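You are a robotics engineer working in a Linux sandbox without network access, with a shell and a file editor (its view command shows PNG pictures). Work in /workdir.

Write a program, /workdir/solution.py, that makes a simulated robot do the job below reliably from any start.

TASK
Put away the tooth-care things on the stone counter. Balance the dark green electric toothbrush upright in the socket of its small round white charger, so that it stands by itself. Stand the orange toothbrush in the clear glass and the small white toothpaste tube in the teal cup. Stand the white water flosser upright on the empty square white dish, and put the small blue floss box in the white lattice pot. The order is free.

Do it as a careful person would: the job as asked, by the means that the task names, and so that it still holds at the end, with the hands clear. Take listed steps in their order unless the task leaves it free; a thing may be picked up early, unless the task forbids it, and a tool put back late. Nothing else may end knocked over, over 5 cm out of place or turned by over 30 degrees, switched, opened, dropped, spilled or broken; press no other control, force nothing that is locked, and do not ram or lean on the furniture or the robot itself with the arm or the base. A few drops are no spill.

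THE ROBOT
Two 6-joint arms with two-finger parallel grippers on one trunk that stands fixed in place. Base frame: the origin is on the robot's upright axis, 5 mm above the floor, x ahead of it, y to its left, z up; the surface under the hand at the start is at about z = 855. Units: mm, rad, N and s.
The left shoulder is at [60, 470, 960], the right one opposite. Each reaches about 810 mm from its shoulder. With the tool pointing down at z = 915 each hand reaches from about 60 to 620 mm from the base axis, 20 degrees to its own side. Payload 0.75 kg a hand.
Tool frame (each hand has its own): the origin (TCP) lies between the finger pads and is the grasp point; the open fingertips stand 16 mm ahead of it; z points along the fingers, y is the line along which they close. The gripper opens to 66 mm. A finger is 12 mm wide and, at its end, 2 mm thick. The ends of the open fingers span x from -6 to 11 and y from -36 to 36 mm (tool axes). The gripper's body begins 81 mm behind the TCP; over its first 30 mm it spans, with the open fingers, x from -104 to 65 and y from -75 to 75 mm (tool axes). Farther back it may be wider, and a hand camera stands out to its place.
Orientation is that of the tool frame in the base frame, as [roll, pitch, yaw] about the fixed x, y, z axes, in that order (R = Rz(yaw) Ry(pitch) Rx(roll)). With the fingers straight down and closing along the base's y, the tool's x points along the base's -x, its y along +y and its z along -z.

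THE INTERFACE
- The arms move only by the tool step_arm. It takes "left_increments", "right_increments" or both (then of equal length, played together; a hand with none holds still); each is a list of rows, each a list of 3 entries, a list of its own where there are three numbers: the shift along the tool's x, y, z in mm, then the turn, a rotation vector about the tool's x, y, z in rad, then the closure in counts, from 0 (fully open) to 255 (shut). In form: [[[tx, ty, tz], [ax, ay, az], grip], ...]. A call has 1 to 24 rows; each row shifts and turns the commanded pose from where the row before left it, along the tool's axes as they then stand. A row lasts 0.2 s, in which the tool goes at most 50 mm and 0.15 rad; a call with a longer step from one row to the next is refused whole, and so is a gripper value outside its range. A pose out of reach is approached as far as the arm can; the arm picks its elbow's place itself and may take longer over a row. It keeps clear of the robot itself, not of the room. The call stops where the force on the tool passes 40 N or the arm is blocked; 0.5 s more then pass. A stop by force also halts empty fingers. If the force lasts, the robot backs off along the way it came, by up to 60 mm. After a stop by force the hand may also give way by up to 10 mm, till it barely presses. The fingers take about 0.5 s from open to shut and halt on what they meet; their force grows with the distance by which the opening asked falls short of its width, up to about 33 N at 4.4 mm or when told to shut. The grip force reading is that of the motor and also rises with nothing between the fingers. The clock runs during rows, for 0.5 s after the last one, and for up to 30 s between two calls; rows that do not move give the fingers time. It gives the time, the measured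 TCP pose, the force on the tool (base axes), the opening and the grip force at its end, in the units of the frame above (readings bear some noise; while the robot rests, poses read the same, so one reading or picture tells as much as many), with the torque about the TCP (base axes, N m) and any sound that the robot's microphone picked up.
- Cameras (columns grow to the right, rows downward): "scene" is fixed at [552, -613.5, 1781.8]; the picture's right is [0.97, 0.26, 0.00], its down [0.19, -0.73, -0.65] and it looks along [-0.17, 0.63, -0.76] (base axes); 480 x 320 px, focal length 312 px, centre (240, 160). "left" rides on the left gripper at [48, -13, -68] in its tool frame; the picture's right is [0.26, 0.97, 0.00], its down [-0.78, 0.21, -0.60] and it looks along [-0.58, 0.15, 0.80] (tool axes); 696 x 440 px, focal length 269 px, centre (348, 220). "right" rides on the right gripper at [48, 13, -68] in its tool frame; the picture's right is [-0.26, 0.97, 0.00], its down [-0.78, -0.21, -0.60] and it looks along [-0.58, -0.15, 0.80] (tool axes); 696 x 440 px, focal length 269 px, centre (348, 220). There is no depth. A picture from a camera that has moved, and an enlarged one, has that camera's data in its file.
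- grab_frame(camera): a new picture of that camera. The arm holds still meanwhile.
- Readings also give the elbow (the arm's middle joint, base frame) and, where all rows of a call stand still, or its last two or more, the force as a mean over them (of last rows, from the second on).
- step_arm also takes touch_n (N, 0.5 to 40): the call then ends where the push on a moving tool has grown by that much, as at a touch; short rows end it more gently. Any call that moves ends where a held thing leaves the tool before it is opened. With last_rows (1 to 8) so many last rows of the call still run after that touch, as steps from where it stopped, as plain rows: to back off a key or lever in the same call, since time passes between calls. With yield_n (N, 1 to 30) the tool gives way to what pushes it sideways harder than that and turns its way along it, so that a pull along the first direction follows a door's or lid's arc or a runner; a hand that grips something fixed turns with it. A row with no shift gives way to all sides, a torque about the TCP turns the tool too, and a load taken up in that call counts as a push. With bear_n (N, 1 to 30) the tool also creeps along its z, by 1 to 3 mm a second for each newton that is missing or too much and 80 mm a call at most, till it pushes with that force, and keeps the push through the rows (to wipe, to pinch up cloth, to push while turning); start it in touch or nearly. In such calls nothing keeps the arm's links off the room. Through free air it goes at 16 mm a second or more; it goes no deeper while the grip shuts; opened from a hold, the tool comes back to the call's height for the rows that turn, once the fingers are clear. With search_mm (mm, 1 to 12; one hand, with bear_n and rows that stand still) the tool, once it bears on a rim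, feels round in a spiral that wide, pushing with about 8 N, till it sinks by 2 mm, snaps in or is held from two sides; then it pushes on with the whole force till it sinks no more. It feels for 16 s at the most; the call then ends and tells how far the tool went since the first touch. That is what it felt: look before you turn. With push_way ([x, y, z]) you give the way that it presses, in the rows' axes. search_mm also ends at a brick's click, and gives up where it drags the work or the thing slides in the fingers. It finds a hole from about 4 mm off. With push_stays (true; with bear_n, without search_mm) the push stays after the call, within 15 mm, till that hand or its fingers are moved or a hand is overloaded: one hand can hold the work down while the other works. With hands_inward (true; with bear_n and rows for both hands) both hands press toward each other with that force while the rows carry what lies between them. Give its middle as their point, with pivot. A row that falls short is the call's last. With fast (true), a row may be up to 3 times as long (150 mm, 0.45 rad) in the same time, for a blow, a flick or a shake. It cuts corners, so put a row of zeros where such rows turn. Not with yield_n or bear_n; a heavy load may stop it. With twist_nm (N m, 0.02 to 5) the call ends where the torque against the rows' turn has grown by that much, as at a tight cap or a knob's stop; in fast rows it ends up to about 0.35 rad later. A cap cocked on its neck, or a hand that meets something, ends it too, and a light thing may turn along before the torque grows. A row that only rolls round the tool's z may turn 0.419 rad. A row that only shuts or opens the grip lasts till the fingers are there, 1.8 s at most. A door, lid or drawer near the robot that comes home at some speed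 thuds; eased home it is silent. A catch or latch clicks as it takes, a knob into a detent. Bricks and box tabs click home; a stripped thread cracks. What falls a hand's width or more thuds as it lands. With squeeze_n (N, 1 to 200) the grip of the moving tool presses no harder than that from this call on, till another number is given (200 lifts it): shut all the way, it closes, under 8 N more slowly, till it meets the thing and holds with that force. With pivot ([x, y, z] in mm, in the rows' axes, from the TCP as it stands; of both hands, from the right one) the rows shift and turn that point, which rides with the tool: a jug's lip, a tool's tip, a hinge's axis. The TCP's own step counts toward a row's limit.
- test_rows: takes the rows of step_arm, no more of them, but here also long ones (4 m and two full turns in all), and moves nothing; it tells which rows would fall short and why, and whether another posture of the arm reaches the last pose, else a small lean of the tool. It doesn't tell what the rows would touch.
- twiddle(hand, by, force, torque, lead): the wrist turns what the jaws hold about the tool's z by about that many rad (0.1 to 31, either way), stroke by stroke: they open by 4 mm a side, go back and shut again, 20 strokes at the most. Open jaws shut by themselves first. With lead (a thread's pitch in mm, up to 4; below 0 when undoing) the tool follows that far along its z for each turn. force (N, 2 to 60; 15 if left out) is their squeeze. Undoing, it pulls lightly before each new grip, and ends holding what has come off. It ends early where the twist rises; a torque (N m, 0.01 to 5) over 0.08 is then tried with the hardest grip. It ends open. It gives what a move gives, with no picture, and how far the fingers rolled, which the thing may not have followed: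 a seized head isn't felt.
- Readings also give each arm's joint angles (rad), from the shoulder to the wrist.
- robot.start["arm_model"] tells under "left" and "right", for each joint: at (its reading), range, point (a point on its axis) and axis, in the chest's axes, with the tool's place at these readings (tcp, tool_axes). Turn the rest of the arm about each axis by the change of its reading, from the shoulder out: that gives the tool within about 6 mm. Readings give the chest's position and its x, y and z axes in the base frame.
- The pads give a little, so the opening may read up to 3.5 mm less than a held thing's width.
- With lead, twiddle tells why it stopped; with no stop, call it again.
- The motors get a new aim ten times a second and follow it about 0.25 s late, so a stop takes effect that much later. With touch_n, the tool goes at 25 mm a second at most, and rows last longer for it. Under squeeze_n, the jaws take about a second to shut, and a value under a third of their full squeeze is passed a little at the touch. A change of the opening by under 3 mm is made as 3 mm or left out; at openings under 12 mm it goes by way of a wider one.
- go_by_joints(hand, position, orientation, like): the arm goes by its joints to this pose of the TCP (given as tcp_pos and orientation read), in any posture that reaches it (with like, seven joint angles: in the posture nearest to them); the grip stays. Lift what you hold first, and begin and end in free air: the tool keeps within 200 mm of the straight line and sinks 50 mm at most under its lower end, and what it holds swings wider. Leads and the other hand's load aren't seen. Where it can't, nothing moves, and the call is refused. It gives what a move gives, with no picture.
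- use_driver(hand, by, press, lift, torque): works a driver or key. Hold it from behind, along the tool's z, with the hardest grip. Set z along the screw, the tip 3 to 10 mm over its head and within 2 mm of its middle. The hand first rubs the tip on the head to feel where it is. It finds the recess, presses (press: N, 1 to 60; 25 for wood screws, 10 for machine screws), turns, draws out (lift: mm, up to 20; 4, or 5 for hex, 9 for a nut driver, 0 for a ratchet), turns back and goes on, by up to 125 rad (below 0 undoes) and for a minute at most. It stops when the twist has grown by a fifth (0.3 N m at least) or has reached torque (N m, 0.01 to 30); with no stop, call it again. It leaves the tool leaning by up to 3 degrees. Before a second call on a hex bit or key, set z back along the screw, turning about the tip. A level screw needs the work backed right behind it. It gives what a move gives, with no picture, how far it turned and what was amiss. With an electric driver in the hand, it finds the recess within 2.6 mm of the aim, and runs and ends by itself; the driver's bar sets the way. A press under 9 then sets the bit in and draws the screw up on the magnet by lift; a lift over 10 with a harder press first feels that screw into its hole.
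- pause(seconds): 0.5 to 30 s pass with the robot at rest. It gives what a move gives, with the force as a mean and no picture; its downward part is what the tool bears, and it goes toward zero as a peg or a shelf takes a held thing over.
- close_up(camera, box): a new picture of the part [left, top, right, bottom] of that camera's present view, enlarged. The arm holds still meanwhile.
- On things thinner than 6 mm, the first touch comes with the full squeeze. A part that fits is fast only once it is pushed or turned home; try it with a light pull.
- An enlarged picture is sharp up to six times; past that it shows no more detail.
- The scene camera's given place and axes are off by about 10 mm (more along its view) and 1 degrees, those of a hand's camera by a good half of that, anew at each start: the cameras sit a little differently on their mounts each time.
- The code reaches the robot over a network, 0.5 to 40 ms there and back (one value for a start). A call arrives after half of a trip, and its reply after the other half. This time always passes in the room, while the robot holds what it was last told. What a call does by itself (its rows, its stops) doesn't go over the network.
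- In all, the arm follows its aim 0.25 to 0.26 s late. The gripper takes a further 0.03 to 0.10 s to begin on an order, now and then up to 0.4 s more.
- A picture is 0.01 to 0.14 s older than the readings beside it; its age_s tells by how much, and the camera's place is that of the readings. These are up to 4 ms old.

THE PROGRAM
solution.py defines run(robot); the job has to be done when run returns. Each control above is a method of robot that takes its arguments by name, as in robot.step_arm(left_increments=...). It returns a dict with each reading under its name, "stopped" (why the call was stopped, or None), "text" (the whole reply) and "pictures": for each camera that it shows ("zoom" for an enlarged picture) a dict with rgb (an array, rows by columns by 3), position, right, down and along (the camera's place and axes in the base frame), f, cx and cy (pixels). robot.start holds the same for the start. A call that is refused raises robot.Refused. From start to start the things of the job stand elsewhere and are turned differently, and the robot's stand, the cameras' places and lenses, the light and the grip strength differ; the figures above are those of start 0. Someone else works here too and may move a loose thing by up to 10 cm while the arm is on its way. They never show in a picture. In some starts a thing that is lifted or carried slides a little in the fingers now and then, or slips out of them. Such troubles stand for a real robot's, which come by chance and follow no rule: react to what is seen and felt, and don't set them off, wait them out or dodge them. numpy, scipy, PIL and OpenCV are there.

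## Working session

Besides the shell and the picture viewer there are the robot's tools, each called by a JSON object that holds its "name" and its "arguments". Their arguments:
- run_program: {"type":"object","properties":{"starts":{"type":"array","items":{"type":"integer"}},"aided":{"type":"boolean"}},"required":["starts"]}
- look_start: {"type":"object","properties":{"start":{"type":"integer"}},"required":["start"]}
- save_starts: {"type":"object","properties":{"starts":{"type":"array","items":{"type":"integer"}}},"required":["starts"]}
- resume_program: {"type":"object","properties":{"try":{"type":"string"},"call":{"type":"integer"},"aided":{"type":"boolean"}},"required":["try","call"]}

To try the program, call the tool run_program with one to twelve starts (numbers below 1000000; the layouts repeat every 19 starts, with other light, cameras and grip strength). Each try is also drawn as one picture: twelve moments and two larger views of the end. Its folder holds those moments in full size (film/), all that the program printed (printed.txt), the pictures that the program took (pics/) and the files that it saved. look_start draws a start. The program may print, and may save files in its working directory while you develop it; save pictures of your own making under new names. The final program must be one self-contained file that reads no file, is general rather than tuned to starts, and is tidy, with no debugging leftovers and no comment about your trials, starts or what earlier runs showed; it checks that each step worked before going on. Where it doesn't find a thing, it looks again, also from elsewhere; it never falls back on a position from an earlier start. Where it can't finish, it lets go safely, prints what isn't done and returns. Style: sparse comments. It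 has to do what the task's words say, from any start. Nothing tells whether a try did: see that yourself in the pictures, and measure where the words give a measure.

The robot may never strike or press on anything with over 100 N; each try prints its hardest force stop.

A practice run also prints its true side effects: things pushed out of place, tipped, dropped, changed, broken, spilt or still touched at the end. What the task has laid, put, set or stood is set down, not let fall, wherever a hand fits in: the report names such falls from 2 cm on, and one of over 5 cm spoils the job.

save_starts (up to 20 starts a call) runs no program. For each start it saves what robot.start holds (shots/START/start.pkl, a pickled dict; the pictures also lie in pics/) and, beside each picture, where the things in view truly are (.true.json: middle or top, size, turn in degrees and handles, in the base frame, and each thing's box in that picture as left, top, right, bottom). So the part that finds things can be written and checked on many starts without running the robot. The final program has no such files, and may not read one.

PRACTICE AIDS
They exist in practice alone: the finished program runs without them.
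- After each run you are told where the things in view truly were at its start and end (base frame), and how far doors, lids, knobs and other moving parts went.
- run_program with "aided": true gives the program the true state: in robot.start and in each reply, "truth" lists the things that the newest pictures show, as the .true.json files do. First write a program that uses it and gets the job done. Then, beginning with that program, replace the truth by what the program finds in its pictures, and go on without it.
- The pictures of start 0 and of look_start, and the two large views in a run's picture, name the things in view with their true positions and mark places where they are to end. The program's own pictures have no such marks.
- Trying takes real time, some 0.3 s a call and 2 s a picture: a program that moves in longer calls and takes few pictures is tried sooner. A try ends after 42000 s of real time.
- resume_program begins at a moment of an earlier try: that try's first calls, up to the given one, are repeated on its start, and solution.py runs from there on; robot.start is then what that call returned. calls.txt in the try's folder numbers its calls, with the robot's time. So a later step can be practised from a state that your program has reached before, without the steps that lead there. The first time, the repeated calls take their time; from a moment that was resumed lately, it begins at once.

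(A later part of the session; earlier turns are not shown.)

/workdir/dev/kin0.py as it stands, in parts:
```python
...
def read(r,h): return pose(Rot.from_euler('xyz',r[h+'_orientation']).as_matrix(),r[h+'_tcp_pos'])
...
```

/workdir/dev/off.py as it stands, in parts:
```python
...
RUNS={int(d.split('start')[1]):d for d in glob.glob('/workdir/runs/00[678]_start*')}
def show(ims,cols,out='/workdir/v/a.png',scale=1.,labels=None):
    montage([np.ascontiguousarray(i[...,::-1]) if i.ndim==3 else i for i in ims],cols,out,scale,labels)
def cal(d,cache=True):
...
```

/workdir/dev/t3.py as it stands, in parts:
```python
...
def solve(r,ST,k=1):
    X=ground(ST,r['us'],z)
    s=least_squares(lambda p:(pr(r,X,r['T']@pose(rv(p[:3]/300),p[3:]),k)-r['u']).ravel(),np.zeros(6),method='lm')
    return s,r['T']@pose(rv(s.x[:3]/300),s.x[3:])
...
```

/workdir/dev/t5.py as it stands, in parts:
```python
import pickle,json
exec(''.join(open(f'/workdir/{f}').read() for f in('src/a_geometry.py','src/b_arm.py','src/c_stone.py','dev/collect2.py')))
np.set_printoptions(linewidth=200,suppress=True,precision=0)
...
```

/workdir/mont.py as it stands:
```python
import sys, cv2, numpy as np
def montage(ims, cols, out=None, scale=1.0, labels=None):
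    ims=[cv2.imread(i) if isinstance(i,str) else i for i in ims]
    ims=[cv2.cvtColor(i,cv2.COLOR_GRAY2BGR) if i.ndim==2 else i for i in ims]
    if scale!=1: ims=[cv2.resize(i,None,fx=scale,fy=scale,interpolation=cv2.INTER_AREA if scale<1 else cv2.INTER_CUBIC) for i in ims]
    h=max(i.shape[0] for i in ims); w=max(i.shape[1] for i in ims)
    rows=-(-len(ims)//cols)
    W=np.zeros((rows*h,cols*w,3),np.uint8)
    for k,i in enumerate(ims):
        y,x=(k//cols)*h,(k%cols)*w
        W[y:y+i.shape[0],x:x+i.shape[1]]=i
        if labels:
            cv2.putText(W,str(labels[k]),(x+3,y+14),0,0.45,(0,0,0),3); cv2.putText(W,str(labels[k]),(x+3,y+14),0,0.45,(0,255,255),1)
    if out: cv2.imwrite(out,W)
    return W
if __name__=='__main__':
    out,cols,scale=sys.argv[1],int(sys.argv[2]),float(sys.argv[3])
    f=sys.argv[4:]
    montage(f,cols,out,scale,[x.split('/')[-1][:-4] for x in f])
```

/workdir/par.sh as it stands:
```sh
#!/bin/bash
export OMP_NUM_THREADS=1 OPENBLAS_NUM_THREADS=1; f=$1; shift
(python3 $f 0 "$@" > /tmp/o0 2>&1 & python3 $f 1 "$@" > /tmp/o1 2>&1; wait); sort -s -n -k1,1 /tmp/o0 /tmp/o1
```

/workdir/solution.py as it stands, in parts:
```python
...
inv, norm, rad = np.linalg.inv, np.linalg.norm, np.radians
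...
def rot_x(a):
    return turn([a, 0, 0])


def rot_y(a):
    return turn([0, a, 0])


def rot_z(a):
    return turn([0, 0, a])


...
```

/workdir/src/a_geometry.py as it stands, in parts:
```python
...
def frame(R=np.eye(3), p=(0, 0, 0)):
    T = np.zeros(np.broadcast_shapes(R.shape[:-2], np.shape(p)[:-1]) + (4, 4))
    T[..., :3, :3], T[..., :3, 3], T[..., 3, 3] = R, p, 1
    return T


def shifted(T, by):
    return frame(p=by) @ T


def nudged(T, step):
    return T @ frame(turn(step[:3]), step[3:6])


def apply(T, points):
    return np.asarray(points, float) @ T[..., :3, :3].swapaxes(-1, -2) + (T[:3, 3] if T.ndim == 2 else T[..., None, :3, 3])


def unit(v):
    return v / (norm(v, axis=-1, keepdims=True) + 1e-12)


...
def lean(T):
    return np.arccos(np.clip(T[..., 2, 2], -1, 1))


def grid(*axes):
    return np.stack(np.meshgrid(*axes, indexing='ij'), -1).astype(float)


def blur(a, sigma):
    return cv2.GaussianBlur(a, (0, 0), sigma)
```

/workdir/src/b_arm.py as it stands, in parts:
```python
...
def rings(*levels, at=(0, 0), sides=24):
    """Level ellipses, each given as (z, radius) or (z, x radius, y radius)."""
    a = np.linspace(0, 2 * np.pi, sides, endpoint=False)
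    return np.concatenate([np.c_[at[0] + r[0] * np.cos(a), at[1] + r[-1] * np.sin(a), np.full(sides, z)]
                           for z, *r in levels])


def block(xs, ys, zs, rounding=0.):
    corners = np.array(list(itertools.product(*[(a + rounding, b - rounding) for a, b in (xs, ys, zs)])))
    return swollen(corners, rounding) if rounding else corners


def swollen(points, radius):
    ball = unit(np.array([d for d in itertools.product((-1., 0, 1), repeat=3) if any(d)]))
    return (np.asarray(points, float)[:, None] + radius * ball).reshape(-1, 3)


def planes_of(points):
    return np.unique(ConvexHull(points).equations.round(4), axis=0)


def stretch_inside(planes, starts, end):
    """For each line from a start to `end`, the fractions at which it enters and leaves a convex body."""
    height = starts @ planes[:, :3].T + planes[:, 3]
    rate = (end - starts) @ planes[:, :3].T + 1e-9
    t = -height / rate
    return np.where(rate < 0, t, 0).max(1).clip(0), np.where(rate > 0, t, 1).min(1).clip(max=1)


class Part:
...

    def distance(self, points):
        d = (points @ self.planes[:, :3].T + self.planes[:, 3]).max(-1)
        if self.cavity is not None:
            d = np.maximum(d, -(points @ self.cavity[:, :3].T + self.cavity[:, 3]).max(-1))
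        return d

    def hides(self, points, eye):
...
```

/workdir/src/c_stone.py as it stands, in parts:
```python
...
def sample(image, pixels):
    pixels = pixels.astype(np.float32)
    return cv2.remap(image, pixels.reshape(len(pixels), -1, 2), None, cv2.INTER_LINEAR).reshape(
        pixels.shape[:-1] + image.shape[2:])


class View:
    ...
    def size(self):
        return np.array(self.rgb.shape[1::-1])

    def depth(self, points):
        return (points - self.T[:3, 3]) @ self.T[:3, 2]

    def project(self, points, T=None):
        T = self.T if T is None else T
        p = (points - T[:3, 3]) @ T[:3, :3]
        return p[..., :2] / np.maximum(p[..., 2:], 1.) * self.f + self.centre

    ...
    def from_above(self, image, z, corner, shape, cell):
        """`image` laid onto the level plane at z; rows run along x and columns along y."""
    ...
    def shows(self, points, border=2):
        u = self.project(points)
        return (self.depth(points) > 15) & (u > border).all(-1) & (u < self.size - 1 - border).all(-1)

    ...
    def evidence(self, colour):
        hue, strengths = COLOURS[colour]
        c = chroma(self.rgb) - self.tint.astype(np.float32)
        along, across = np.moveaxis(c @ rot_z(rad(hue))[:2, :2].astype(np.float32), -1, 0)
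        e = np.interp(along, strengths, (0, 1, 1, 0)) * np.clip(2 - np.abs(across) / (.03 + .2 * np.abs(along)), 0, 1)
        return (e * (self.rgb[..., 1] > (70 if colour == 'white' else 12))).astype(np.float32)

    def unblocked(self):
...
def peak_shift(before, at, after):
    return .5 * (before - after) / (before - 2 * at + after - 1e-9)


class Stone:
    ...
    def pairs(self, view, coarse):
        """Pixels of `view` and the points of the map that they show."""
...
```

```bash
cd /workdir && cat > src/d_things.py <<'E'
# ---------------------------------------------------------------- the things

UPRIGHT = np.eye(3)
ON_SIDE = rot_x(np.pi / 2), rot_x(-np.pi / 2)


class Thing:
    """A shape made of convex parts. Its origin is the middle of its foot, and z is up when it stands."""
    name = colour = None
    rests = (UPRIGHT,)
    symmetry = 1  # how many turns about z look alike; 0 for a round thing
    forms = (0,)
    size_spread = .015

    def __init__(self):
        self.pose = None
        self.shape_as(self.forms[0], 1.)

    def shape_as(self, form, scale):
        self.form, self.scale = form, scale
        self.parts = list(self.shape())
        self.points = np.concatenate([part.points for part in self.parts])
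        self.middle = (self.points.min(0) + self.points.max(0)) / 2
        self.radius = norm(self.points - self.middle, axis=1).max()
        self.field = None

    def part(self, points, colour=None, cavity=None, rims=(), clear=False):
        s = self.scale
        return Part(s * points, colour, None if cavity is None else s * cavity, [s * rim for rim in rims], clear)

    @property
    def place(self):
        return apply(self.pose, self.middle)

    def resting(self, R, x, y, z):
        return frame(R, np.r_[[x, y] - (R @ self.middle)[:2], z - (self.points @ R[2]).min()])

    def exact_distance(self, points):
        return np.min([part.distance(points) for part in self.parts], 0)

    def distance(self, points, pose=None):
        """Signed distances of points of the room, up to 30 mm."""
        low, high = self.points.min(0) - 30, self.points.max(0) + 30
        if self.field is None:
            cells = grid(*[np.arange(a, b + 2, 2) for a, b in zip(low, high)])
            self.field = np.array([self.exact_distance(layer) for layer in cells]).clip(max=30)
        local = apply(inv(self.pose if pose is None else pose), points)
        near = ((local > low) & (local < high)).all(-1)
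        d = np.full(near.shape, 30.)
        d[near] = map_coordinates(self.field, (local[near] - low).T / 2, order=1)
        return d


class ElectricBrush(Thing):
    name, colour, symmetry = 'electric toothbrush', 'green', 0
    rests = (UPRIGHT, ON_SIDE[0])

    def shape(self):
        yield self.part(rings((0, 13.5), (2, 14.6), (100, 14.2), (117, 13.1), (143, 9), (149.5, 4.5)), 'green')
        yield self.part(rings((148, 4.4), (221, 4), sides=12), 'white')


class OrangeBrush(Thing):
    name, colour = 'orange toothbrush', 'orange'
    rests = ON_SIDE

    def shape(self):
        yield self.part(rings((0, 3.8), (50, 5.6), (92, 3.8), sides=12), 'orange')
        yield self.part(np.r_[rings((90, 3.8), sides=12), rings((152, 2.3), at=(-3, 0), sides=12)], 'orange')
        yield self.part(block((-5, -1), (-5.5, 5.5), (150, 180)), 'orange')
        yield self.part(block((-1, 9), (-4, 4), (153, 177)), 'white')


class Tube(Thing):
    name, colour, symmetry = 'toothpaste tube', 'white', 2
    rests = (UPRIGHT, rot_x(np.pi / 2 + .1))

    def shape(self):
        yield self.part(np.r_[rings((14, 10.3)), block((-15.5, 15.5), (-.6, .6), (85, 87))], 'white')
        yield self.part(rings((0, 10.3), (14, 10.3)), 'teal')


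class Flosser(Thing):
    name, colour = 'water flosser', 'white'
    rests = (UPRIGHT, rot_y(rad(-18)) @ ON_SIDE[0], rot_y(rad(-18)) @ ON_SIDE[1])

    def shape(self):
        yield self.part(block((-41, -13), (-14, 14), (0, 148), 6), 'white')
        yield self.part(rings((0, 29), (90, 29), at=(15, 0)), 'white', rims=[rings((90, 29), at=(15, 0))], clear=True)
        yield self.part(rings((147, 2.7), (212, 2.7), at=(-27, 0), sides=8))
        yield self.part(swollen([(-27, 0, 212), (-10, 0, 231)], 2.7))
        yield self.part(rings((-14, 7.5), (-9.5, 7.5), at=(125, 0), sides=12)[:, ::-1], 'teal')


class FlossBox(Thing):
    name, colour, size_spread = 'floss box', 'blue', .06
    forms = tuple(rad([0, 11, 21]))

    def shape(self):
        hinge = frame(rot_y(-self.form), (-23, 0, 13.5))
        yield self.part(block((-23, 23), (-23, 23), (0, 13), 4), 'blue')
        yield self.part(apply(hinge, block((0, 46), (-23, 23), (.5, 4.5), 1.5)), 'blue')
        yield self.part(apply(hinge, block((45, 50), (-7, 7), (1.5, 4))), 'blue')


class Cup(Thing):
    name, colour, symmetry = 'teal cup', 'teal', 0
    floor, rim, mouth = 7., 100., 33.

    def shape(self):
        yield self.part(rings((0, 29.5), (100, 35.5)), self.colour, rings((7, 27.3), (200, 38.8)),
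                        [rings((100, 35.5)), rings((100, 33))], clear=self.colour == 'white')


class Glass(Cup):
    name, colour = 'glass', 'white'


class Pot(Thing):
    name, colour, symmetry, size_spread = 'lattice pot', 'white', 0, .05
    floor, rim, mouth = 4., 83., 36.

    def shape(self):
        yield self.part(rings((0, 40), (83, 41)), 'white', rings((4, 36), (200, 36)),
                        [rings((83, 41)), rings((83, 36))], clear=True)


class Charger(Thing):
    name, colour, symmetry = 'charger', 'white', 0
    floor, rim, mouth = 12., 28., 16.

    def shape(self):
        yield self.part(rings((0, 33), (9, 33), (12, 30)), 'white')
        yield self.part(rings((11, 22), (26, 22), (28, 20)), 'white', rings((12, 16.3), (90, 16.3)),
                        [rings((28, 16.6))])


class Dish(Thing):
    name, colour, symmetry = 'dish', 'white', 4
    floor, rim, mouth = 3., 8., 48.

    def shape(self):
        def outline(z, half):
            return np.concatenate([rings((z, 14), at=at) for at in itertools.product((14 - half, half - 14), repeat=2)])
        yield self.part(np.r_[outline(0, 54), outline(8, 55)], 'white', np.r_[outline(3, 51), outline(90, 51)])


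E
cat > src/e_sight.py <<'E'
# ---------------------------------------------------------------- finding things in pictures

def contour(thing, pose, view, others, step=3.):
    """The visible edge points of a thing in its own frame, and their normals in the picture."""
    points, normals = [], []
    for corners in [c for part in thing.parts for c in (part.points, *part.rims)]:
        u = view.project(apply(pose, corners))
        order = cv2.convexHull(u.astype(np.float32), returnPoints=False).ravel()
        order = np.r_[order, order[0]]
        sides = np.diff(u[order], axis=0)
        way = np.r_[0, np.cumsum(norm(sides, axis=1) + 1e-6)]
        length = way[-1] * abs(view.depth(apply(pose, corners)).mean()) / view.f
        at = np.linspace(0, way[-1], int(np.clip(length / step, 4, 150)), endpoint=False) + 1e-7
        points.append(np.stack([np.interp(at, way, c) for c in corners[order].T], 1))
        normals.append(unit(sides[np.searchsorted(way, at) - 1])[:, ::-1] * [1, -1])
    points, normals = np.concatenate(points), np.concatenate(normals)
    placed = apply(pose, points)
    seen = view.shows(placed)
    solids = [(part, pose) for part in thing.parts] + [(part, o.pose) for o in others for part in o.parts] + view.robot
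    for part, T in solids:
        if seen.any():
            seen[seen] = ~part.hides((placed[seen] - T[:3, 3]) @ T[:3, :3], (view.T[:3, 3] - T[:3, 3]) @ T[:3, :3])
    return points[seen], normals[seen], seen.mean()


def edge_strength(view, pixels, normals):
    """How much more the picture changes along the normals than across them, and the change in all."""
    a, b, total = np.moveaxis(sample(view.edges, pixels), -1, 0)
    x, y = np.moveaxis(normals, -1, 0)
    return a * (x * x - y * y) + b * 2 * x * y, total


def edge_match(view, pixels, normals):
    directed, total = edge_strength(view, pixels, normals)
    return directed / (total + view.noise)


class Sighting:
    """Pictures of the place where a thing is thought to be."""

    def __init__(self, thing, pose, views, others, cell, margin=25., most=8):
        self.thing, self.others = thing, [o for o in others if o is not thing and o.pose is not None]
        points = apply(pose, thing.points)
        worth = [contour(thing, pose, v, self.others, 10.)[2] * min(v.f * cell / v.depth(points).mean(), 1) ** .5
                 if v.shows(points).any() and v.depth(points).min() > 5 else 0 for v in views]
        self.views = [views[k].cut(points, margin, cell) for k in np.argsort(worth)[::-1][:most] if worth[k] > .04]

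    def contours(self, pose, step=3.):
        found = [(view, *contour(self.thing, pose, view, self.others, step)) for view in self.views]
        return [c for c in found if len(c[1]) > 3]

    def best_shift(self, pose, shifts):
        total, count = np.zeros(len(shifts)), 10
        for view, points, normals, _ in self.contours(pose, 6.):
            total += edge_match(view, view.project(apply(pose, points) + shifts[:, None]), normals).sum(1)
            count += len(points)
        return total.max() / count, shifted(pose, shifts[total.argmax()])

    def fit(self, pose, spread, reaches=(5., 2.5, 1.5), about=None):
        """Draws the outline onto the nearest edges; `spread` is the freedom of turn, shift and size in frame `about`."""
        about = frame(p=apply(pose, self.thing.middle)) if about is None else about
        inner, x = inv(about) @ pose, np.zeros(7)

        def posed(x):
            return nudged(about, x * spread) @ inner @ np.diag(np.r_[[1 + x[6] * spread[6]] * 3, 1])

        for reach in reaches:
            marks = []
            for view, points, normals, _ in self.contours(nudged(about, x * spread) @ inner):
                placed = apply(posed(x), points)
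                cell = view.depth(placed).mean() / view.f
                span = max(reach / cell, 1.8)
                steps = np.linspace(-span, span, 31)
                pixels = view.project(placed)
                directed, _ = edge_strength(view, pixels[:, None] + normals[:, None] * steps[:, None], normals[:, None])
                mid = directed[:, 1:-1]
                peak = (mid > directed[:, :-2]) & (mid >= directed[:, 2:]) & (mid > .5 * view.noise)
                merit = peak * (mid.clip(0) / (mid.clip(0) + 6 * view.noise)) ** .5 * (1 - .6 * (steps[1:-1] / span) ** 2)
                i = np.flatnonzero(merit.max(1) > 0)
                j = merit[i].argmax(1) + 1
                offset = steps[j] + peak_shift(*(directed[i, j + d] for d in (-1, 0, 1))) * span / 15
                marks.append((view, points[i], normals[i], pixels[i] + normals[i] * offset[:, None],
                              cell / np.hypot(.2 * reach, .4 * cell), merit[i, j - 1]))
            if not marks:
                break

            def misfit(x):
                T = posed(x)
                return np.concatenate([((view.project(apply(T, points)) - edge) * normals).sum(1) * weight
                                       for view, points, normals, edge, weight, _ in marks])
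            J = np.stack([misfit(x + d) - misfit(x) for d in .01 * np.eye(7)], 1) / .01
            for _ in range(4):
                r = misfit(x)
                w = .3 * np.concatenate([m[5] for m in marks]) / (1 + r * r / 4)
                x = x - np.linalg.solve((J.T * w) @ J + np.eye(7), (J.T * w) @ r + x)
        return nudged(about, x * spread) @ inner, 1 + x[6] * spread[6]

    def support(self, pose):
        """How well edges and colours bear the pose out (0 to 1), and how many whole outlines are in sight."""
        edges, colours, sight = [0.], [0.], 0.
        for view, points, normals, share in self.contours(pose):
            edges += edge_match(view, view.project(apply(pose, points)), normals).tolist()
            owner = np.argmin([part.distance(points) for part in self.thing.parts], 0)
            for k, part in enumerate(self.thing.parts):
                if part.colour and (owner == k).any():
                    inside = points[owner == k] + .4 * (part.middle - points[owner == k])
                    colours += sample(view.evidence(part.colour), view.project(apply(pose, inside))).tolist()
            sight += share
        self.last = np.mean(edges), np.mean(colours)
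        return np.mean(edges) * min(1., 2.5 * np.mean(colours)), sight


def freedom(thing, pose, shift=5., size=False):
    """The spread of a fit for a thing that rests on the counter."""
    standing = lean(pose) < .1
    tilt = 1e-5 if standing else .03
    yaw = 1e-5 if standing and not thing.symmetry else .15
    return np.array([tilt, tilt, yaw, shift, shift, .3, thing.size_spread if size else 1e-6])


def colour_votes(views, colour, z, heights, corner, shape, cell):
    """For each height, the share of the views that show the colour over each cell of the counter."""
    total = np.zeros((len(heights), *shape, 2), np.float32)
    cells = grid(*(c + cell * np.arange(n) for c, n in zip(corner, shape)))
    for view in views:
        free = view.unblocked()
        layers = blur(cv2.merge([view.evidence(colour) * free, free]), 1.)
        distance = np.hypot(norm(cells - view.T[:2, 3], axis=-1), view.T[2, 3] - z)
        weight = np.minimum(1.2 * view.f / distance, 1)[..., None] ** 2 * (1 if view.arm else 2)
        for k, h in enumerate(heights):
            total[k] += weight * view.from_above(layers, z + h, corner, shape, cell)
    return total[..., 0] / (total[..., 1] + .05)


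def likely_poses(thing, rests, views, others, z, low, high, count):
    """Resting poses within a box of the counter at which the thing's colours stand out from their surroundings."""
    cell, heights = 4., np.array([5, 14, 28, 48, 70, 95, 130, 180])
    corner, shape = low - thing.radius, ((high - low + 2 * thing.radius) / cell).astype(int)
    votes = {c: colour_votes(views, c, z, heights, corner, shape, cell) for c in {p.colour for p in thing.parts} - {None}}
    cloud = np.random.default_rng(0).uniform(thing.points.min(0) - 25, thing.points.max(0) + 25, (6000, 3))
    around = cloud[np.abs(thing.exact_distance(cloud) - 16) < 6]
    around = around[(around @ planes_of(thing.points)[:, :3].T + planes_of(thing.points)[:, 3]).max(1) > 8][:80]
    inside = {c: cloud[np.min([p.distance(cloud) for p in thing.parts if p.colour == c], 0) < 0][:60] for c in votes}
    best, turns = np.full(shape, -1.), np.zeros((*shape, 3, 3))
    reach = int((thing.radius + 40) / cell)
    padded = {c: np.pad(v, ((0, 0), (reach, reach), (reach, reach)), 'edge') for c, v in votes.items()}

    def mean_vote(colour, points):
        ij = (points[:, :2] / cell).round().astype(int) + reach
        levels = np.abs(points[:, 2:] - heights).argmin(1)
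        return sum(padded[colour][k, i:i + shape[0], j:j + shape[1]] for (i, j), k in zip(ij, levels)) / len(points)

    for rest in rests:
        alike = thing.symmetry if rest is UPRIGHT else 1
        for yaw in np.arange(0, 360 / alike, 20 if rest is UPRIGHT else 8) if alike else [0]:
            T = thing.resting(rot_z(rad(yaw)) @ rest, 0, 0, 0)
            beside = apply(T, around)
            beside = beside[(beside[:, 2] > -8) & (beside[:, 2] < apply(T, thing.points)[:, 2].max() + 8)]
            contrasts = [(mean_vote(c, apply(T, inside[c])) - mean_vote(c, beside)).clip(0) + .01 for c in votes]
            score = np.prod(contrasts, 0)
            turns[score > best] = T[:3, :3]
            best = np.maximum(best, score)
    cells = grid(*(c + cell * np.arange(n) for c, n in zip(corner, shape)))
    best[((cells < low) | (cells > high)).any(-1)] = -1
    for other in others:
        if other is not thing and other.pose is not None and lean(other.pose) < .1:
            best[norm(cells - other.place[:2], axis=-1) < 30] = -1
    poses = []
    for _ in range(count):
        at = np.unravel_index(best.argmax(), best.shape)
        poses.append(thing.resting(turns[at], *cells[at], z))
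        best[norm(cells - cells[at], axis=-1) < 35] = -1
    return poses


def search(thing, rests, views, others, z, low, high, measure=False):
    """The best supported resting pose within a box of the counter, as (support, pose, form, scale)."""
    shifts = grid(np.arange(-18, 19, 2), np.arange(-18, 19, 2), [0]).reshape(-1, 3)
    rough = []
    for pose in likely_poses(thing, rests, views, others, z, low, high, 10 if thing.colour == 'white' else 5):
        sighting = Sighting(thing, pose, views, others, 1.5, 45.)
        yaws = [-8, -4, 0, 4, 8] if lean(pose) > .1 else np.arange(0, 360 / thing.symmetry, 15) if thing.symmetry else [0]
        pivot = frame(p=apply(pose, thing.parts[0].middle))
        _, pose = max((sighting.best_shift(pivot @ frame(rot_z(rad(yaw))) @ inv(pivot) @ pose, shifts) for yaw in yaws),
                      key=lambda found: found[0])
        rough.append((sighting.support(pose)[0], pose))
    found, (form, scale) = [], (thing.form, thing.scale)
    for _, pose in sorted(rough, key=lambda r: -r[0])[:3]:
        sighting = Sighting(thing, pose, views, others, .8)
        for each in thing.forms if measure else [form]:
            for quarter in range(4 if len(thing.forms) > 1 else 1):
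                fitted = pose @ frame(rot_z(quarter * np.pi / 2))
                thing.shape_as(each, scale)
                for reaches in (5., 3.), (2., 1.5):
                    fitted, grown = sighting.fit(fitted, freedom(thing, pose, size=measure), reaches)
                    thing.shape_as(each, thing.scale * grown)
                support, sight = sighting.support(fitted)
                oddity = ((thing.scale - 1) / (thing.size_spread + .03)) ** 2
                found.append((support * min(1., 2 * sight) - .03 * oddity, fitted, each, thing.scale, sighting.last))
    thing.shape_as(form, scale)
    return sorted(found, key=lambda f: -f[0])


E
cat >> dev/off.py <<'E'
NAMES={Cup:'rinsing cup',ElectricBrush:'electric toothbrush',OrangeBrush:'toothbrush',FlossBox:'dental floss box',Flosser:'water flosser',Pot:'lattice pot',Dish:'tablet dish',Tube:'toothpaste tube',Charger:'toothbrush charger',Glass:'tooth glass'}
def overlay(thing,pose,views,others=(),px=300,n=6):
    S=Sighting(thing,pose,views,others,.3,15,n); ims=[]
    for v,P,N,_ in S.contours(pose,2.):
        k=px/v.size.max(); im=cv2.resize(v.rgb,None,fx=k,fy=k,interpolation=cv2.INTER_CUBIC).clip(0,255).astype(np.uint8)
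        for u in (v.project(apply(pose,P))+.5)*k: im[min(int(u[1]),im.shape[0]-1),min(int(u[0]),im.shape[1]-1)]=(255,0,0)
        ims.append(im)
    return ims+[np.zeros((8,8,3),np.uint8)]*(n-len(ims))
E
cat > dev/t13.py <<'E'
exec(open('/workdir/dev/off.py').read())
ks=[int(a) for a in sys.argv[2:]] or sorted(RUNS)
for k in ks[int(sys.argv[1])::2]:
    tr,arms,ov,stone,views,zooms=cal(RUNS[k]); things=[C() for C in NAMES]; s=''; t0=time.time(); off=None
    for t in things:
        F=search(t,t.rests[:2] if isinstance(t,OrangeBrush) else t.rests[:1],[ov]+views,things,stone.z,np.array([280,-700]),np.array([780,720]),True)
        sc,t.pose,form,scale,last=F[0]; t.shape_as(form,scale)
        T=tr[NAMES[type(t)]]; d=(t.place-T.get('centre',T.get('top')))[:2]
        rival=max([f[0] for f in F if norm(apply(f[1],t.middle)-t.place)>15]+[0])
        s+=' %s%s %d/%d(%d)'%('***' if norm(d)>14 else '',type(t).__name__[:3]+type(t).__name__[-1],100*sc,100*rival,100*last[1])
    print(k,'t%d'%(time.time()-t0),s,flush=True)
    pickle.dump(things,open(RUNS[k]+'/things.pkl','wb'))
E
./par.sh dev/t13.py 19 20 21 22
```

```text
19 t34  Cupp 86/12(98) Eleh 74/19(90) Orah 83/36(87) Flox 81/51(82) Flor 68/0(74) Pott 75/29(51) Dish 94/47(99) Tube 74/2(63) Char 81/25(91) ***Glas 20/19(32)
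20 t33  Cupp 89/39(99) Eleh 80/0(82) Orah 81/31(93) Flox 87/49(92) Flor 40/20(40) Pott 76/17(43) Dish 89/0(96) Tube 78/2(60) Char 76/26(79) ***Glas 22/12(44)
21 t36  Cupp 89/19(98) Eleh 75/0(85) Orah 82/29(88) Flox 81/45(90) Flor 52/18(59) Pott 78/31(48) Dish 90/39(99) Tube 73/8(44) Char 75/26(77) ***Glas 32/14(50)
22 t35  Cupp 81/16(94) Eleh 73/15(99) Orah 85/59(93) Flox 77/38(91) Flor 59/28(83) Pott 82/21(69) Dish 94/46(99) Tube 74/21(75) Char 74/27(96) Glas 49/12(64)
```

```bash
cd /workdir && cat > dev/t14.py <<'E'
exec(open('/workdir/dev/off.py').read())
k=int(sys.argv[1]); tr,arms,ov,stone,views,zooms=cal(RUNS[k]); things=pickle.load(open(RUNS[k]+'/things.pkl','rb')); ims=[]
for t in things:
    if type(t).__name__ in sys.argv[2:]:
        T=tr[NAMES[type(t)]]; print(t.name,t.place,T.get('centre'),t.scale)
        if isinstance(t,Glass): t.pose[:2,3]=np.array(T['centre'][:2])+things[1].place[:2]-tr['electric toothbrush']['centre'][:2]
        ims+=overlay(t,t.pose,[ov]+views+zooms[NAMES[type(t)]],things)
show(ims,6)
E
python3 dev/t14.py 20 Glass Flosser Pot
```

```text
water flosser [ 447.56 -206.43  977.5 ] [442.0, -206.0, 979.0] 0.975582039098534
lattice pot [585.18 345.25 902.15] [579.0, 348.0, 902.0] 0.9682604179523026
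glass [583.25 356.9  910.46] [590.0, 115.0, 912.0] 0.9945111765762517
```

View /workdir/v/a.png

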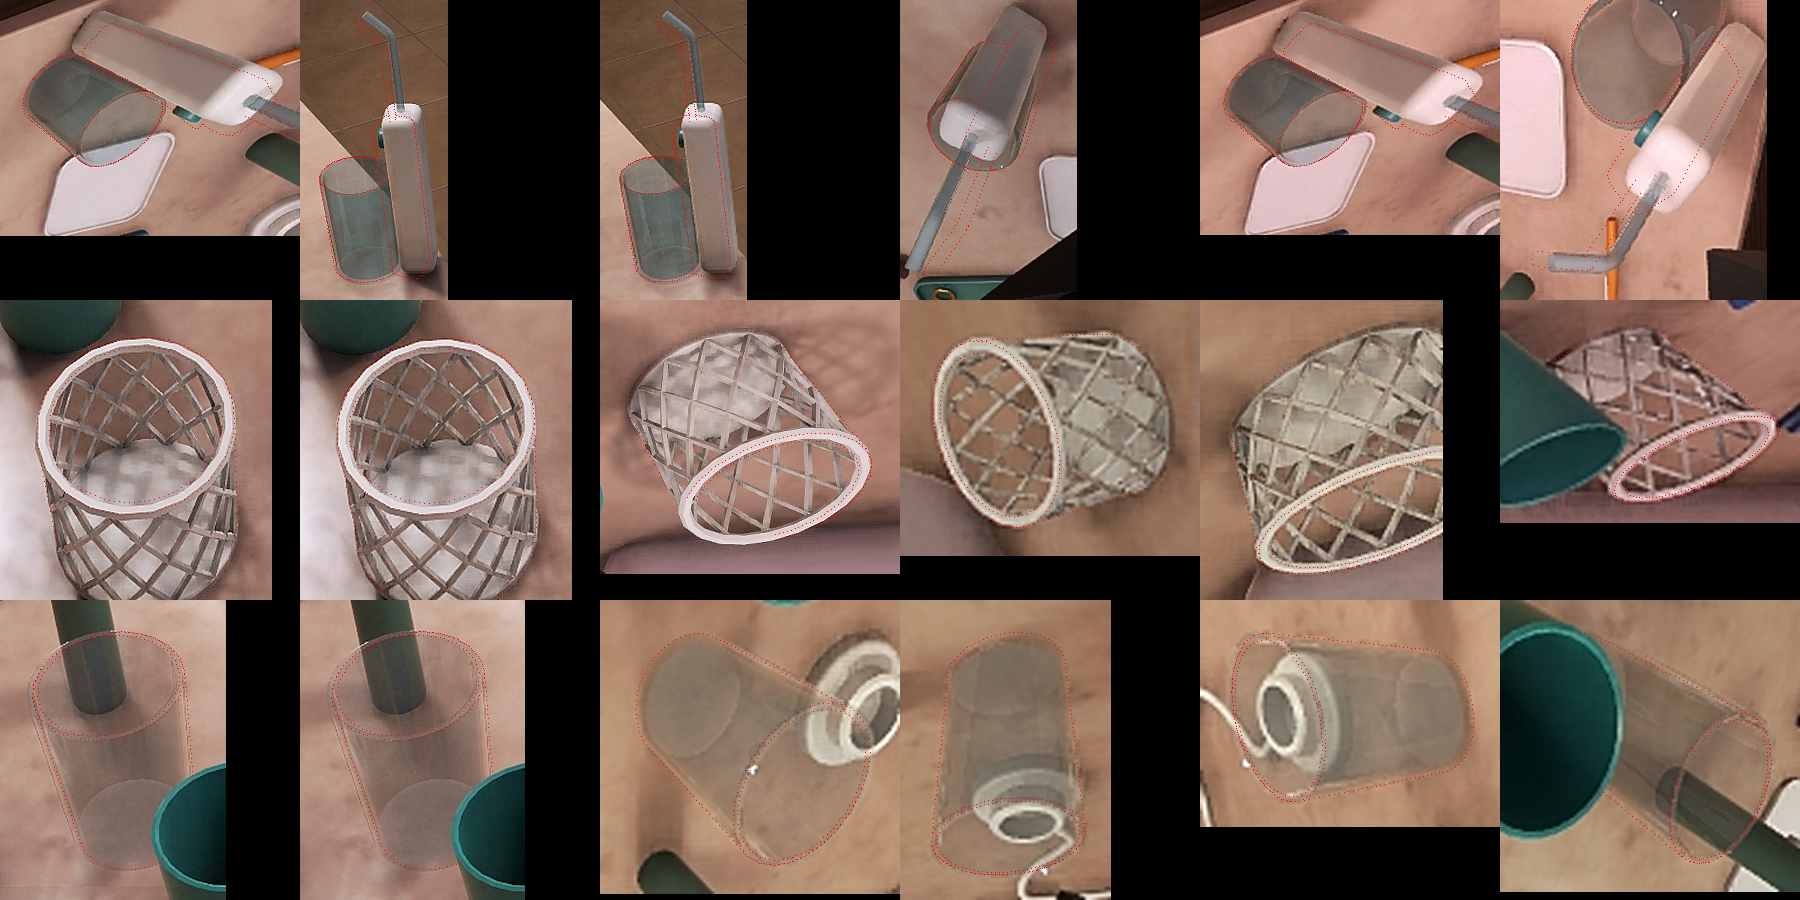

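```bash
cd /workdir && cat > dev/t15.py <<'E'
exec(open('/workdir/dev/off.py').read())
# tunes shape parameters by coordinate search
def flosser(s,p):
    yield s.part(block((p[0],p[1]),(-p[2],p[2]),(0,p[3]),p[4]),'white')
    yield s.part(rings((0,p[5]),(p[6],p[7]),at=(15,0)),'white',rims=[rings((p[6],p[7]),at=(15,0))],clear=True)
    yield s.part(rings((147,p[9]),(212,p[9]),at=(p[8],0),sides=8))
    yield s.part(swollen([(p[8],0,212),(p[10],0,p[11])],p[9]))
def pot(s,p): yield s.part(rings((0,p[0]),(p[1],p[2]),(p[4],p[2])),'white',rings((4,36),(200,36)),[rings((p[1],p[2]),(p[4],p[2])),rings((p[5],p[3]))],clear=True)
def charger(s,p):
    yield s.part(rings((0,p[0]),(p[1],p[0]),(12,p[2])),'white')
    yield s.part(rings((11,p[3]),(p[4],p[3]),(p[5],p[6])),'white',rings((12,p[7]),(90,p[7])),[rings((p[5],p[7]))])
def ebrush(s,p):
    yield s.part(rings((0,p[0]),(2,p[1]),(100,p[2]),(117,p[3]),(143,p[4]),(p[5],4.5)),'green')
    yield s.part(rings((148,p[6]),(p[8],p[7]),sides=12),'white')
def cup(s,p): yield s.part(rings((0,p[0]),(p[1],p[2])),s.colour,rings((7,27.3),(200,38.8)),[rings((p[1],p[2])),rings((p[1],p[3]))])
def glass(s,p): yield s.part(rings((0,p[0]),(p[1],p[2])),s.colour,rings((7,27.3),(200,38.8)),[rings((p[1],p[2])),rings((p[1],p[3])),rings((p[4],p[5]))],clear=True)
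def tube(s,p):
    yield s.part(np.r_[rings((p[0],p[1])),block((-p[2],p[2]),(-p[5],p[5]),(p[3]-2,p[3]))],'white'); yield s.part(rings((0,p[4]),(p[0],p[4])),'teal')
def obrush(s,p):
    yield s.part(rings((0,p[0]),(50,p[1]),(92,p[2]),sides=12),'orange')
    yield s.part(np.r_[rings((90,p[2]),sides=12),rings((152,p[3]),at=(p[4],0),sides=12)],'orange')
    yield s.part(block((p[5],p[6]),(-5.5,5.5),(150,p[8])),'orange'); yield s.part(block((p[6],p[7]),(-4,4),(153,177)),'white')
J=[(Flosser,flosser,[-41,-13,14,148,6,29,90,29,-27,2.7,-10,231]),(Pot,pot,[40,83,41,36,80,82]),(Charger,charger,[33,9,30,22,26,28,20,16.6]),(ElectricBrush,ebrush,[13.5,14.6,14.2,13.1,9,149.5,4.4,4,221]),
   (Cup,cup,[29.5,100,35.5,33]),(Glass,glass,[29.5,100,35.5,33,7,27.3]),(Tube,tube,[14,10.3,15.5,87,10.3,.8]),(OrangeBrush,obrush,[3.8,5.6,3.8,2.3,-3,-5,-1,9,180])]
D=[(cal(RUNS[k]),pickle.load(open(RUNS[k]+'/things.pkl','rb'))) for k in(19,21,22)]
for C,fn,p in J[int(sys.argv[1])::2]:
    p=np.array(p,float); S=[]; cur=[p]; C.shape=lambda s:fn(s,cur[0])
    for (tr,arms,ov,stone,views,zooms),things in D:
        t=[t for t in things if type(t) is C][0]; T=tr[NAMES[C]]
        if C is not Pot: t.scale=1.
        else: t.scale=T['size'][2]/83
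        off=things[1].place[:2]-tr['electric toothbrush']['centre'][:2]
        if C is Glass: t.pose[:2,3]=T['centre'][:2]+off
        if C is Flosser: t.pose=frame(rot_z(rad(T['yaw']-90)),np.r_[T['centre'][:2]+off,stone.z])
        t.shape_as(0,t.scale)
        S.append((t,Sighting(t,t.pose,[ov]+views+zooms[NAMES[C]],things,.5,most=6)))
    def score(q):
        cur[0]=q; tot=0
        for t,s in S:
            t.shape_as(0,t.scale); e=[]
            for v,P,N,_ in s.contours(t.pose,2.):
                d,al=edge_strength(v,v.project(apply(t.pose,P)),N); e.append(np.log1p(d.clip(0)/v.noise))
            tot+=np.concatenate(e).mean()
        return tot/len(S)
    for step in(1.5,1,.6,.3,.3):
        score(p)
        for t,s in S:
            fr=freedom(t,t.pose); fr[5]=.02 if C is not OrangeBrush else .3
            t.pose=s.fit(t.pose,fr)[0]
        b=score(p)
        for i in range(len(p)):
            for sg in(1,-1):
                q=p.copy(); q[i]+=sg*step
                try: c=score(q)
                except Exception: c=0
                if c>b: b,p=c,q; break
    print(C.__name__,round(b,2),p,flush=True)
E
./par.sh dev/t15.py
```

```text
Flosser 2.61 [-41.6 -11.5  16.4 149.8   6.6  25.3  90.7  28.7 -26.7   3.   -9.7 231.7]
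Charger 3.06 [33.   8.4 29.7 21.7 26.  27.  18.2 16.2]
Cup 4.47 [30.2 98.9 35.8 32.7]
Tube 3.9 [11.5 10.6 13.4 84.8 10.3 -0.7]
Pot 3.08 [40.6 83.3 41.  35.4 79.7 81.4]
ElectricBrush 3.69 [ 13.8  13.8  13.3  12.5   9.  152.3   4.4   4.  222.2]
Glass 1.59 [ 29.8 100.3  36.1  33.4   3.3  27. ]
OrangeBrush 5.52 [  3.8   4.9   3.5   3.   -3.   -4.7  -1.3   8.3 178.2]
```

```bash
cd /workdir && cat > ed.py <<'E'
import sys
def sub(f,*pairs):
    f='/workdir/src/'+f if '/' not in f else f; s=open(f).read()
    for a,b in zip(pairs[::2],pairs[1::2]):
        if s.count(a)!=1: print('!!',s.count(a),a[:70])
        s=s.replace(a,b)
    open(f,'w').write(s)
def span(f,a,b,new):
    f='/workdir/src/'+f if '/' not in f else f; s=open(f).read(); i=s.index(a); j=s.index(b,i+1) if b else len(s)
    open(f,'w').write(s[:i]+new+s[j:])
E
python3 - <<'E'
from ed import *
sub('d_things.py',
"rings((0, 13.5), (2, 14.6), (100, 14.2), (117, 13.1), (143, 9), (149.5, 4.5))","rings((0, 13.8), (2, 14.1), (100, 13.6), (117, 12.6), (143, 9), (150, 4.5))",
"block((-41, -13), (-14, 14), (0, 148), 6)","block((-41.6, -11.6), (-16.4, 16.4), (0, 150), 6.5)",
"rings((0, 29), (90, 29), at=(15, 0)), 'white', rims=[rings((90, 29), at=(15, 0))]","rings((0, 28), (90.5, 29), at=(15, 0)), 'white', rims=[rings((90.5, 29), at=(15, 0))]",
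"rings((147, 2.7), (212, 2.7), at=(-27, 0), sides=8)","rings((149, 3), (212, 3), at=(-26.7, 0), sides=8)",
"swollen([(-27, 0, 212), (-10, 0, 231)], 2.7)","swollen([(-26.7, 0, 212), (-9.7, 0, 231.5)], 3)",
"(-14, 7.5), (-9.5, 7.5)","(-13, 7.5), (-8, 7.5)",
"rings((0, 3.8), (50, 5.6), (92, 3.8), sides=12)","rings((0, 3.8), (50, 5.3), (92, 3.7), sides=12)",
"rings((90, 3.8), sides=12), rings((152, 2.3)","rings((90, 3.7), sides=12), rings((152, 2.8)",
"rings((14, 10.3)), block((-15.5, 15.5), (-.6, .6), (85, 87))","rings((12.5, 10.6)), block((-14, 14), (-.6, .6), (84, 86))",
"rings((0, 10.3), (14, 10.3))","rings((0, 10.3), (12.5, 10.3))",
"""rings((0, 29.5), (100, 35.5)), self.colour, rings((7, 27.3), (200, 38.8)),
                        [rings((100, 35.5)), rings((100, 33))]""","""rings((0, 30), (100, 36)), self.colour, rings((4, 27), (200, 39.2)),
                        [rings((100, 36)), rings((100, 33)), rings((4, 27))]""",
"floor, rim, mouth = 7., 100., 33.","floor, rim, mouth = 4., 100., 33.",
"""rings((0, 40), (83, 41)), 'white', rings((4, 36), (200, 36)),
                        [rings((83, 41)), rings((83, 36))]""","""rings((0, 40.6), (83, 41)), 'white', rings((4, 35.5), (200, 35.5)),
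                        [rings((80, 41), (83, 41)), rings((81.5, 35.4))]""",
"rings((0, 33), (9, 33), (12, 30))","rings((0, 33), (8.5, 33), (12, 29.7))",
"""rings((11, 22), (26, 22), (28, 20)), 'white', rings((12, 16.3), (90, 16.3)),
                        [rings((28, 16.6))])""","""rings((11, 21.7), (26, 21.7), (27.5, 18.5)), 'white', rings((12, 16), (90, 16)),
                        [rings((27.5, 16.3))])""")
sub('b_arm.py',"""    def distance(self, points):
        d = (points @ self.planes[:, :3].T + self.planes[:, 3]).max(-1)
        if self.cavity is not None:
            d = np.maximum(d, -(points @ self.cavity[:, :3].T + self.cavity[:, 3]).max(-1))
        return d
""","""    def distance(self, points):
        d = outside_by(self.planes, points)
        return d if self.cavity is None else np.maximum(d, -outside_by(self.cavity, points))
""","def stretch_inside","""def outside_by(planes, points):
    return (points @ planes[:, :3].T + planes[:, 3]).max(-1)


def stretch_inside""")
sub('e_sight.py',"""    around = cloud[np.abs(thing.exact_distance(cloud) - 16) < 6]
    around = around[(around @ planes_of(thing.points)[:, :3].T + planes_of(thing.points)[:, 3]).max(1) > 8][:80]
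    inside = {c: cloud[np.min([p.distance(cloud) for p in thing.parts if p.colour == c], 0) < 0][:60] for c in votes}
""","""    around = cloud[np.abs(outside_by(planes_of(thing.points), cloud) - 18) < 6][:80]
    inside = {c: cloud[np.min([outside_by(p.planes, cloud) for p in thing.parts if p.colour == c], 0) < 1][:60]
              for c in votes}
""","""        if other is not thing and other.pose is not None and lean(other.pose) < .1:
            best[norm(cells - other.place[:2], axis=-1) < 30] = -1
""","""        best[norm(cells - other.place[:2], axis=-1) < (np.ptp(other.points[:, 1]) + np.ptp(thing.points[:, 1])) * .35] = -1
""","""    rough = []
""","""    others, rough = [o for o in others if o is not thing and o.pose is not None], []
""","""        pivot = frame(p=apply(pose, thing.parts[0].middle))
""","""        pivot = frame(p=apply(pose, thing.middle))
""","""        rough.append((sighting.support(pose)[0], pose))
""","""        if all(norm(o.place - apply(pose, thing.middle)) > 25 for o in others):
            rough.append((sighting.support(pose)[0], pose))
""")
E
./par.sh dev/t13.py
```

```text
19 t37  Cupp 85/36(98) Eleh 80/0(90) Orah 83/20(86) Flox 81/52(82) Flor 71/8(78) Pott 76/13(50) Dish 94/0(99) Tube 75/1(72) Char 82/19(91) ***Glas 6/5(21)
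20 t36  Cupp 88/23(99) Eleh 82/0(82) Orah 82/30(93) Flox 87/44(92) Flor 76/18(42) Pott 78/12(42) Dish 90/47(97) Tube 77/14(67) Char 76/19(79) ***Glas 17/17(56)
21 t38  Cupp 88/19(98) Eleh 79/0(85) Orah 83/29(88) Flox 83/46(90) Flor 59/20(58) Pott 81/12(48) Dish 90/0(99) Tube 73/6(56) Char 76/30(77) ***Glas 15/8(30)
22 t38  Cupp 80/19(94) Eleh 76/13(98) Orah 85/60(93) Flox 77/40(91) Flor 64/23(82) Pott 84/13(69) Dish 94/46(99) Tube 74/19(86) Char 74/18(96) Glas 47/12(70)
23 t37  Cupp 87/0(97) Eleh 83/17(91) Orah 84/20(95) Flox 83/54(91) Flor 68/13(36) Pott 78/33(52) Dish 93/42(99) Tube 83/25(74) Char 79/21(91) Glas 52/7(47)
24 t37  Cupp 88/0(99) Eleh 79/1(95) Orah 80/24(84) Flox 80/49(93) Flor 74/15(66) Pott 87/12(55) Dish 93/0(99) Tube 80/3(81) Char 78/19(93) Glas 50/14(63)
25 t36  Cupp 89/0(97) Eleh 78/0(78) Orah 82/38(87) Flox 83/51(91) Flor 42/18(23) Pott 77/21(58) Dish 94/40(93) ***Tube 14/6(25) Char 75/19(74) ***Glas 17/12(71)
26 t38  Cupp 88/24(99) Eleh 77/0(90) Orah 83/55(94) Flox 74/53(88) Flor 72/18(55) Pott 85/18(56) Dish 94/0(99) Tube 77/17(49) Char 79/23(88) Glas 50/15(35)
27 t39  Cupp 89/13(91) Eleh 77/11(89) Orah 82/23(92) Flox 83/40(91) Flor 66/15(47) Pott 77/23(68) Dish 94/43(99) Tube 72/3(51) Char 73/23(76) Glas 34/12(38)
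28 t37  Cupp 90/17(99) Eleh 79/0(90) Orah 82/16(71) Flox 81/49(78) Flor 72/17(65) Pott 83/23(61) Dish 93/45(99) Tube 74/7(79) Char 79/23(86) Glas 50/13(52)
29 t40  Cupp 82/0(94) Eleh 77/12(87) Orah 83/47(89) Flox 84/40(94) Flor 58/18(57) Pott 88/17(64) Dish 93/40(99) Tube 76/25(73) Char 76/27(93) Glas 50/14(56)
30 t41  Cupp 76/25(96) Eleh 78/0(89) Orah 82/40(92) Flox 82/51(79) Flor 67/31(70) Pott 64/13(62) Dish 93/69(99) Tube 70/14(58) Char 77/18(91) Glas 47/7(36)
31 t39  Cupp 82/0(94) Eleh 84/18(93) Orah 86/43(84) Flox 85/46(93) Flor 65/17(48) Pott 86/18(61) Dish 93/0(99) Tube 79/4(81) Char 75/24(85) ***Glas 13/10(40)
32 t37  Cupp 80/18(89) Eleh 74/0(81) Orah 81/13(76) Flox 83/39(80) Flor 67/22(52) Pott 84/20(51) Dish 94/49(99) Tube 78/7(53) Char 76/22(79) ***Glas 13/13(53)
33 t39  Cupp 68/36(85) Eleh 79/23(93) Orah 82/20(83) Flox 75/51(82) Flor 69/13(75) Pott 65/17(66) Dish 93/50(99) Tube 50/20(59) Char 68/23(89) Glas 45/19(64)
34 t38  Cupp 85/13(92) Eleh 75/0(89) Orah 80/41(89) Flox 73/52(91) Flor 67/18(58) Pott 73/16(74) Dish 92/39(99) Tube 69/7(55) Char 73/19(85) Glas 47/12(54)
35 t38  Cupp 88/16(96) Eleh 79/1(87) Orah 83/13(82) Flox 73/55(84) Flor 74/11(53) Pott 76/16(62) Dish 92/44(99) Tube 79/22(64) Char 76/14(93) ***Glas 14/14(52)
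36 t39  Cupp 90/17(97) Eleh 77/32(96) Orah 84/21(94) Flox 85/48(91) Flor 69/17(83) Pott 83/26(59) Dish 95/43(99) Tube 76/0(76) Char 78/16(91) Glas 46/16(53)
37 t36  Cupp 91/18(98) Eleh 82/20(89) Orah 84/20(95) Flox 67/43(82) Flor 69/9(52) Pott 78/19(56) Dish 93/48(98) Tube 80/10(68) Char 79/19(84) ***Glas 11/8(50)
```

```bash
cd /workdir && cat > dev/t16.py <<'E'
exec(open('/workdir/dev/off.py').read())
ims=[]
for k,C in((19,Glass),(20,Glass),(35,Glass),(25,Tube)):
    tr,arms,ov,stone,views,zooms=cal(RUNS[k]); things=pickle.load(open(RUNS[k]+'/things.pkl','rb')); t=C()
    oth=[o for o in things if type(o) not in(C,Glass)]
    V=colour_votes([ov]+views,'white',stone.z,[14,70],np.array([280,-400]),(130,240),4.)
    P=likely_poses(t,[UPRIGHT],[ov]+views,oth,stone.z,np.array([280,-700]),np.array([780,720]),25)
    print([int(norm(p[:2,3]-tr[NAMES[C]]['centre'][:2])) for p in P])
    for v in V:
        im=cv2.cvtColor(cv2.resize((v*255).astype(np.uint8),None,fx=2,fy=2),cv2.COLOR_GRAY2RGB)
        c=(np.array(tr[NAMES[C]]['centre'][:2])-[280,-400])/2; cv2.circle(im,(int(c[1]),int(c[0])),22,(255,0,0))
        for p in P[:10]: c=(p[:2,3]-[280,-400])/2; cv2.circle(im,(int(c[1]),int(c[0])),2,(0,255,0))
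        ims.append(im)
show(ims,4,scale=.9)
E
python3 dev/t16.py
```

```text
[327, 966, 233, 310, 264, 930, 281, 251, 990, 253, 774, 339, 353, 253, 953, 651, 378, 847, 526, 370, 581, 888, 283, 272, 738]
[234, 486, 521, 451, 417, 200, 620, 547, 383, 584, 558, 482, 511, 447, 197, 241, 283, 414, 345, 309, 4, 168, 465, 612, 538]
[586, 654, 373, 554, 502, 678, 342, 442, 553, 348, 621, 406, 514, 407, 360, 8, 479, 480, 393, 198, 374, 537, 365, 417, 313]
[655, 677, 406, 698, 438, 554, 606, 689, 553, 481, 640, 3, 104, 609, 69, 232, 166, 441, 116, 64, 51, 176, 429, 101, 469]
```

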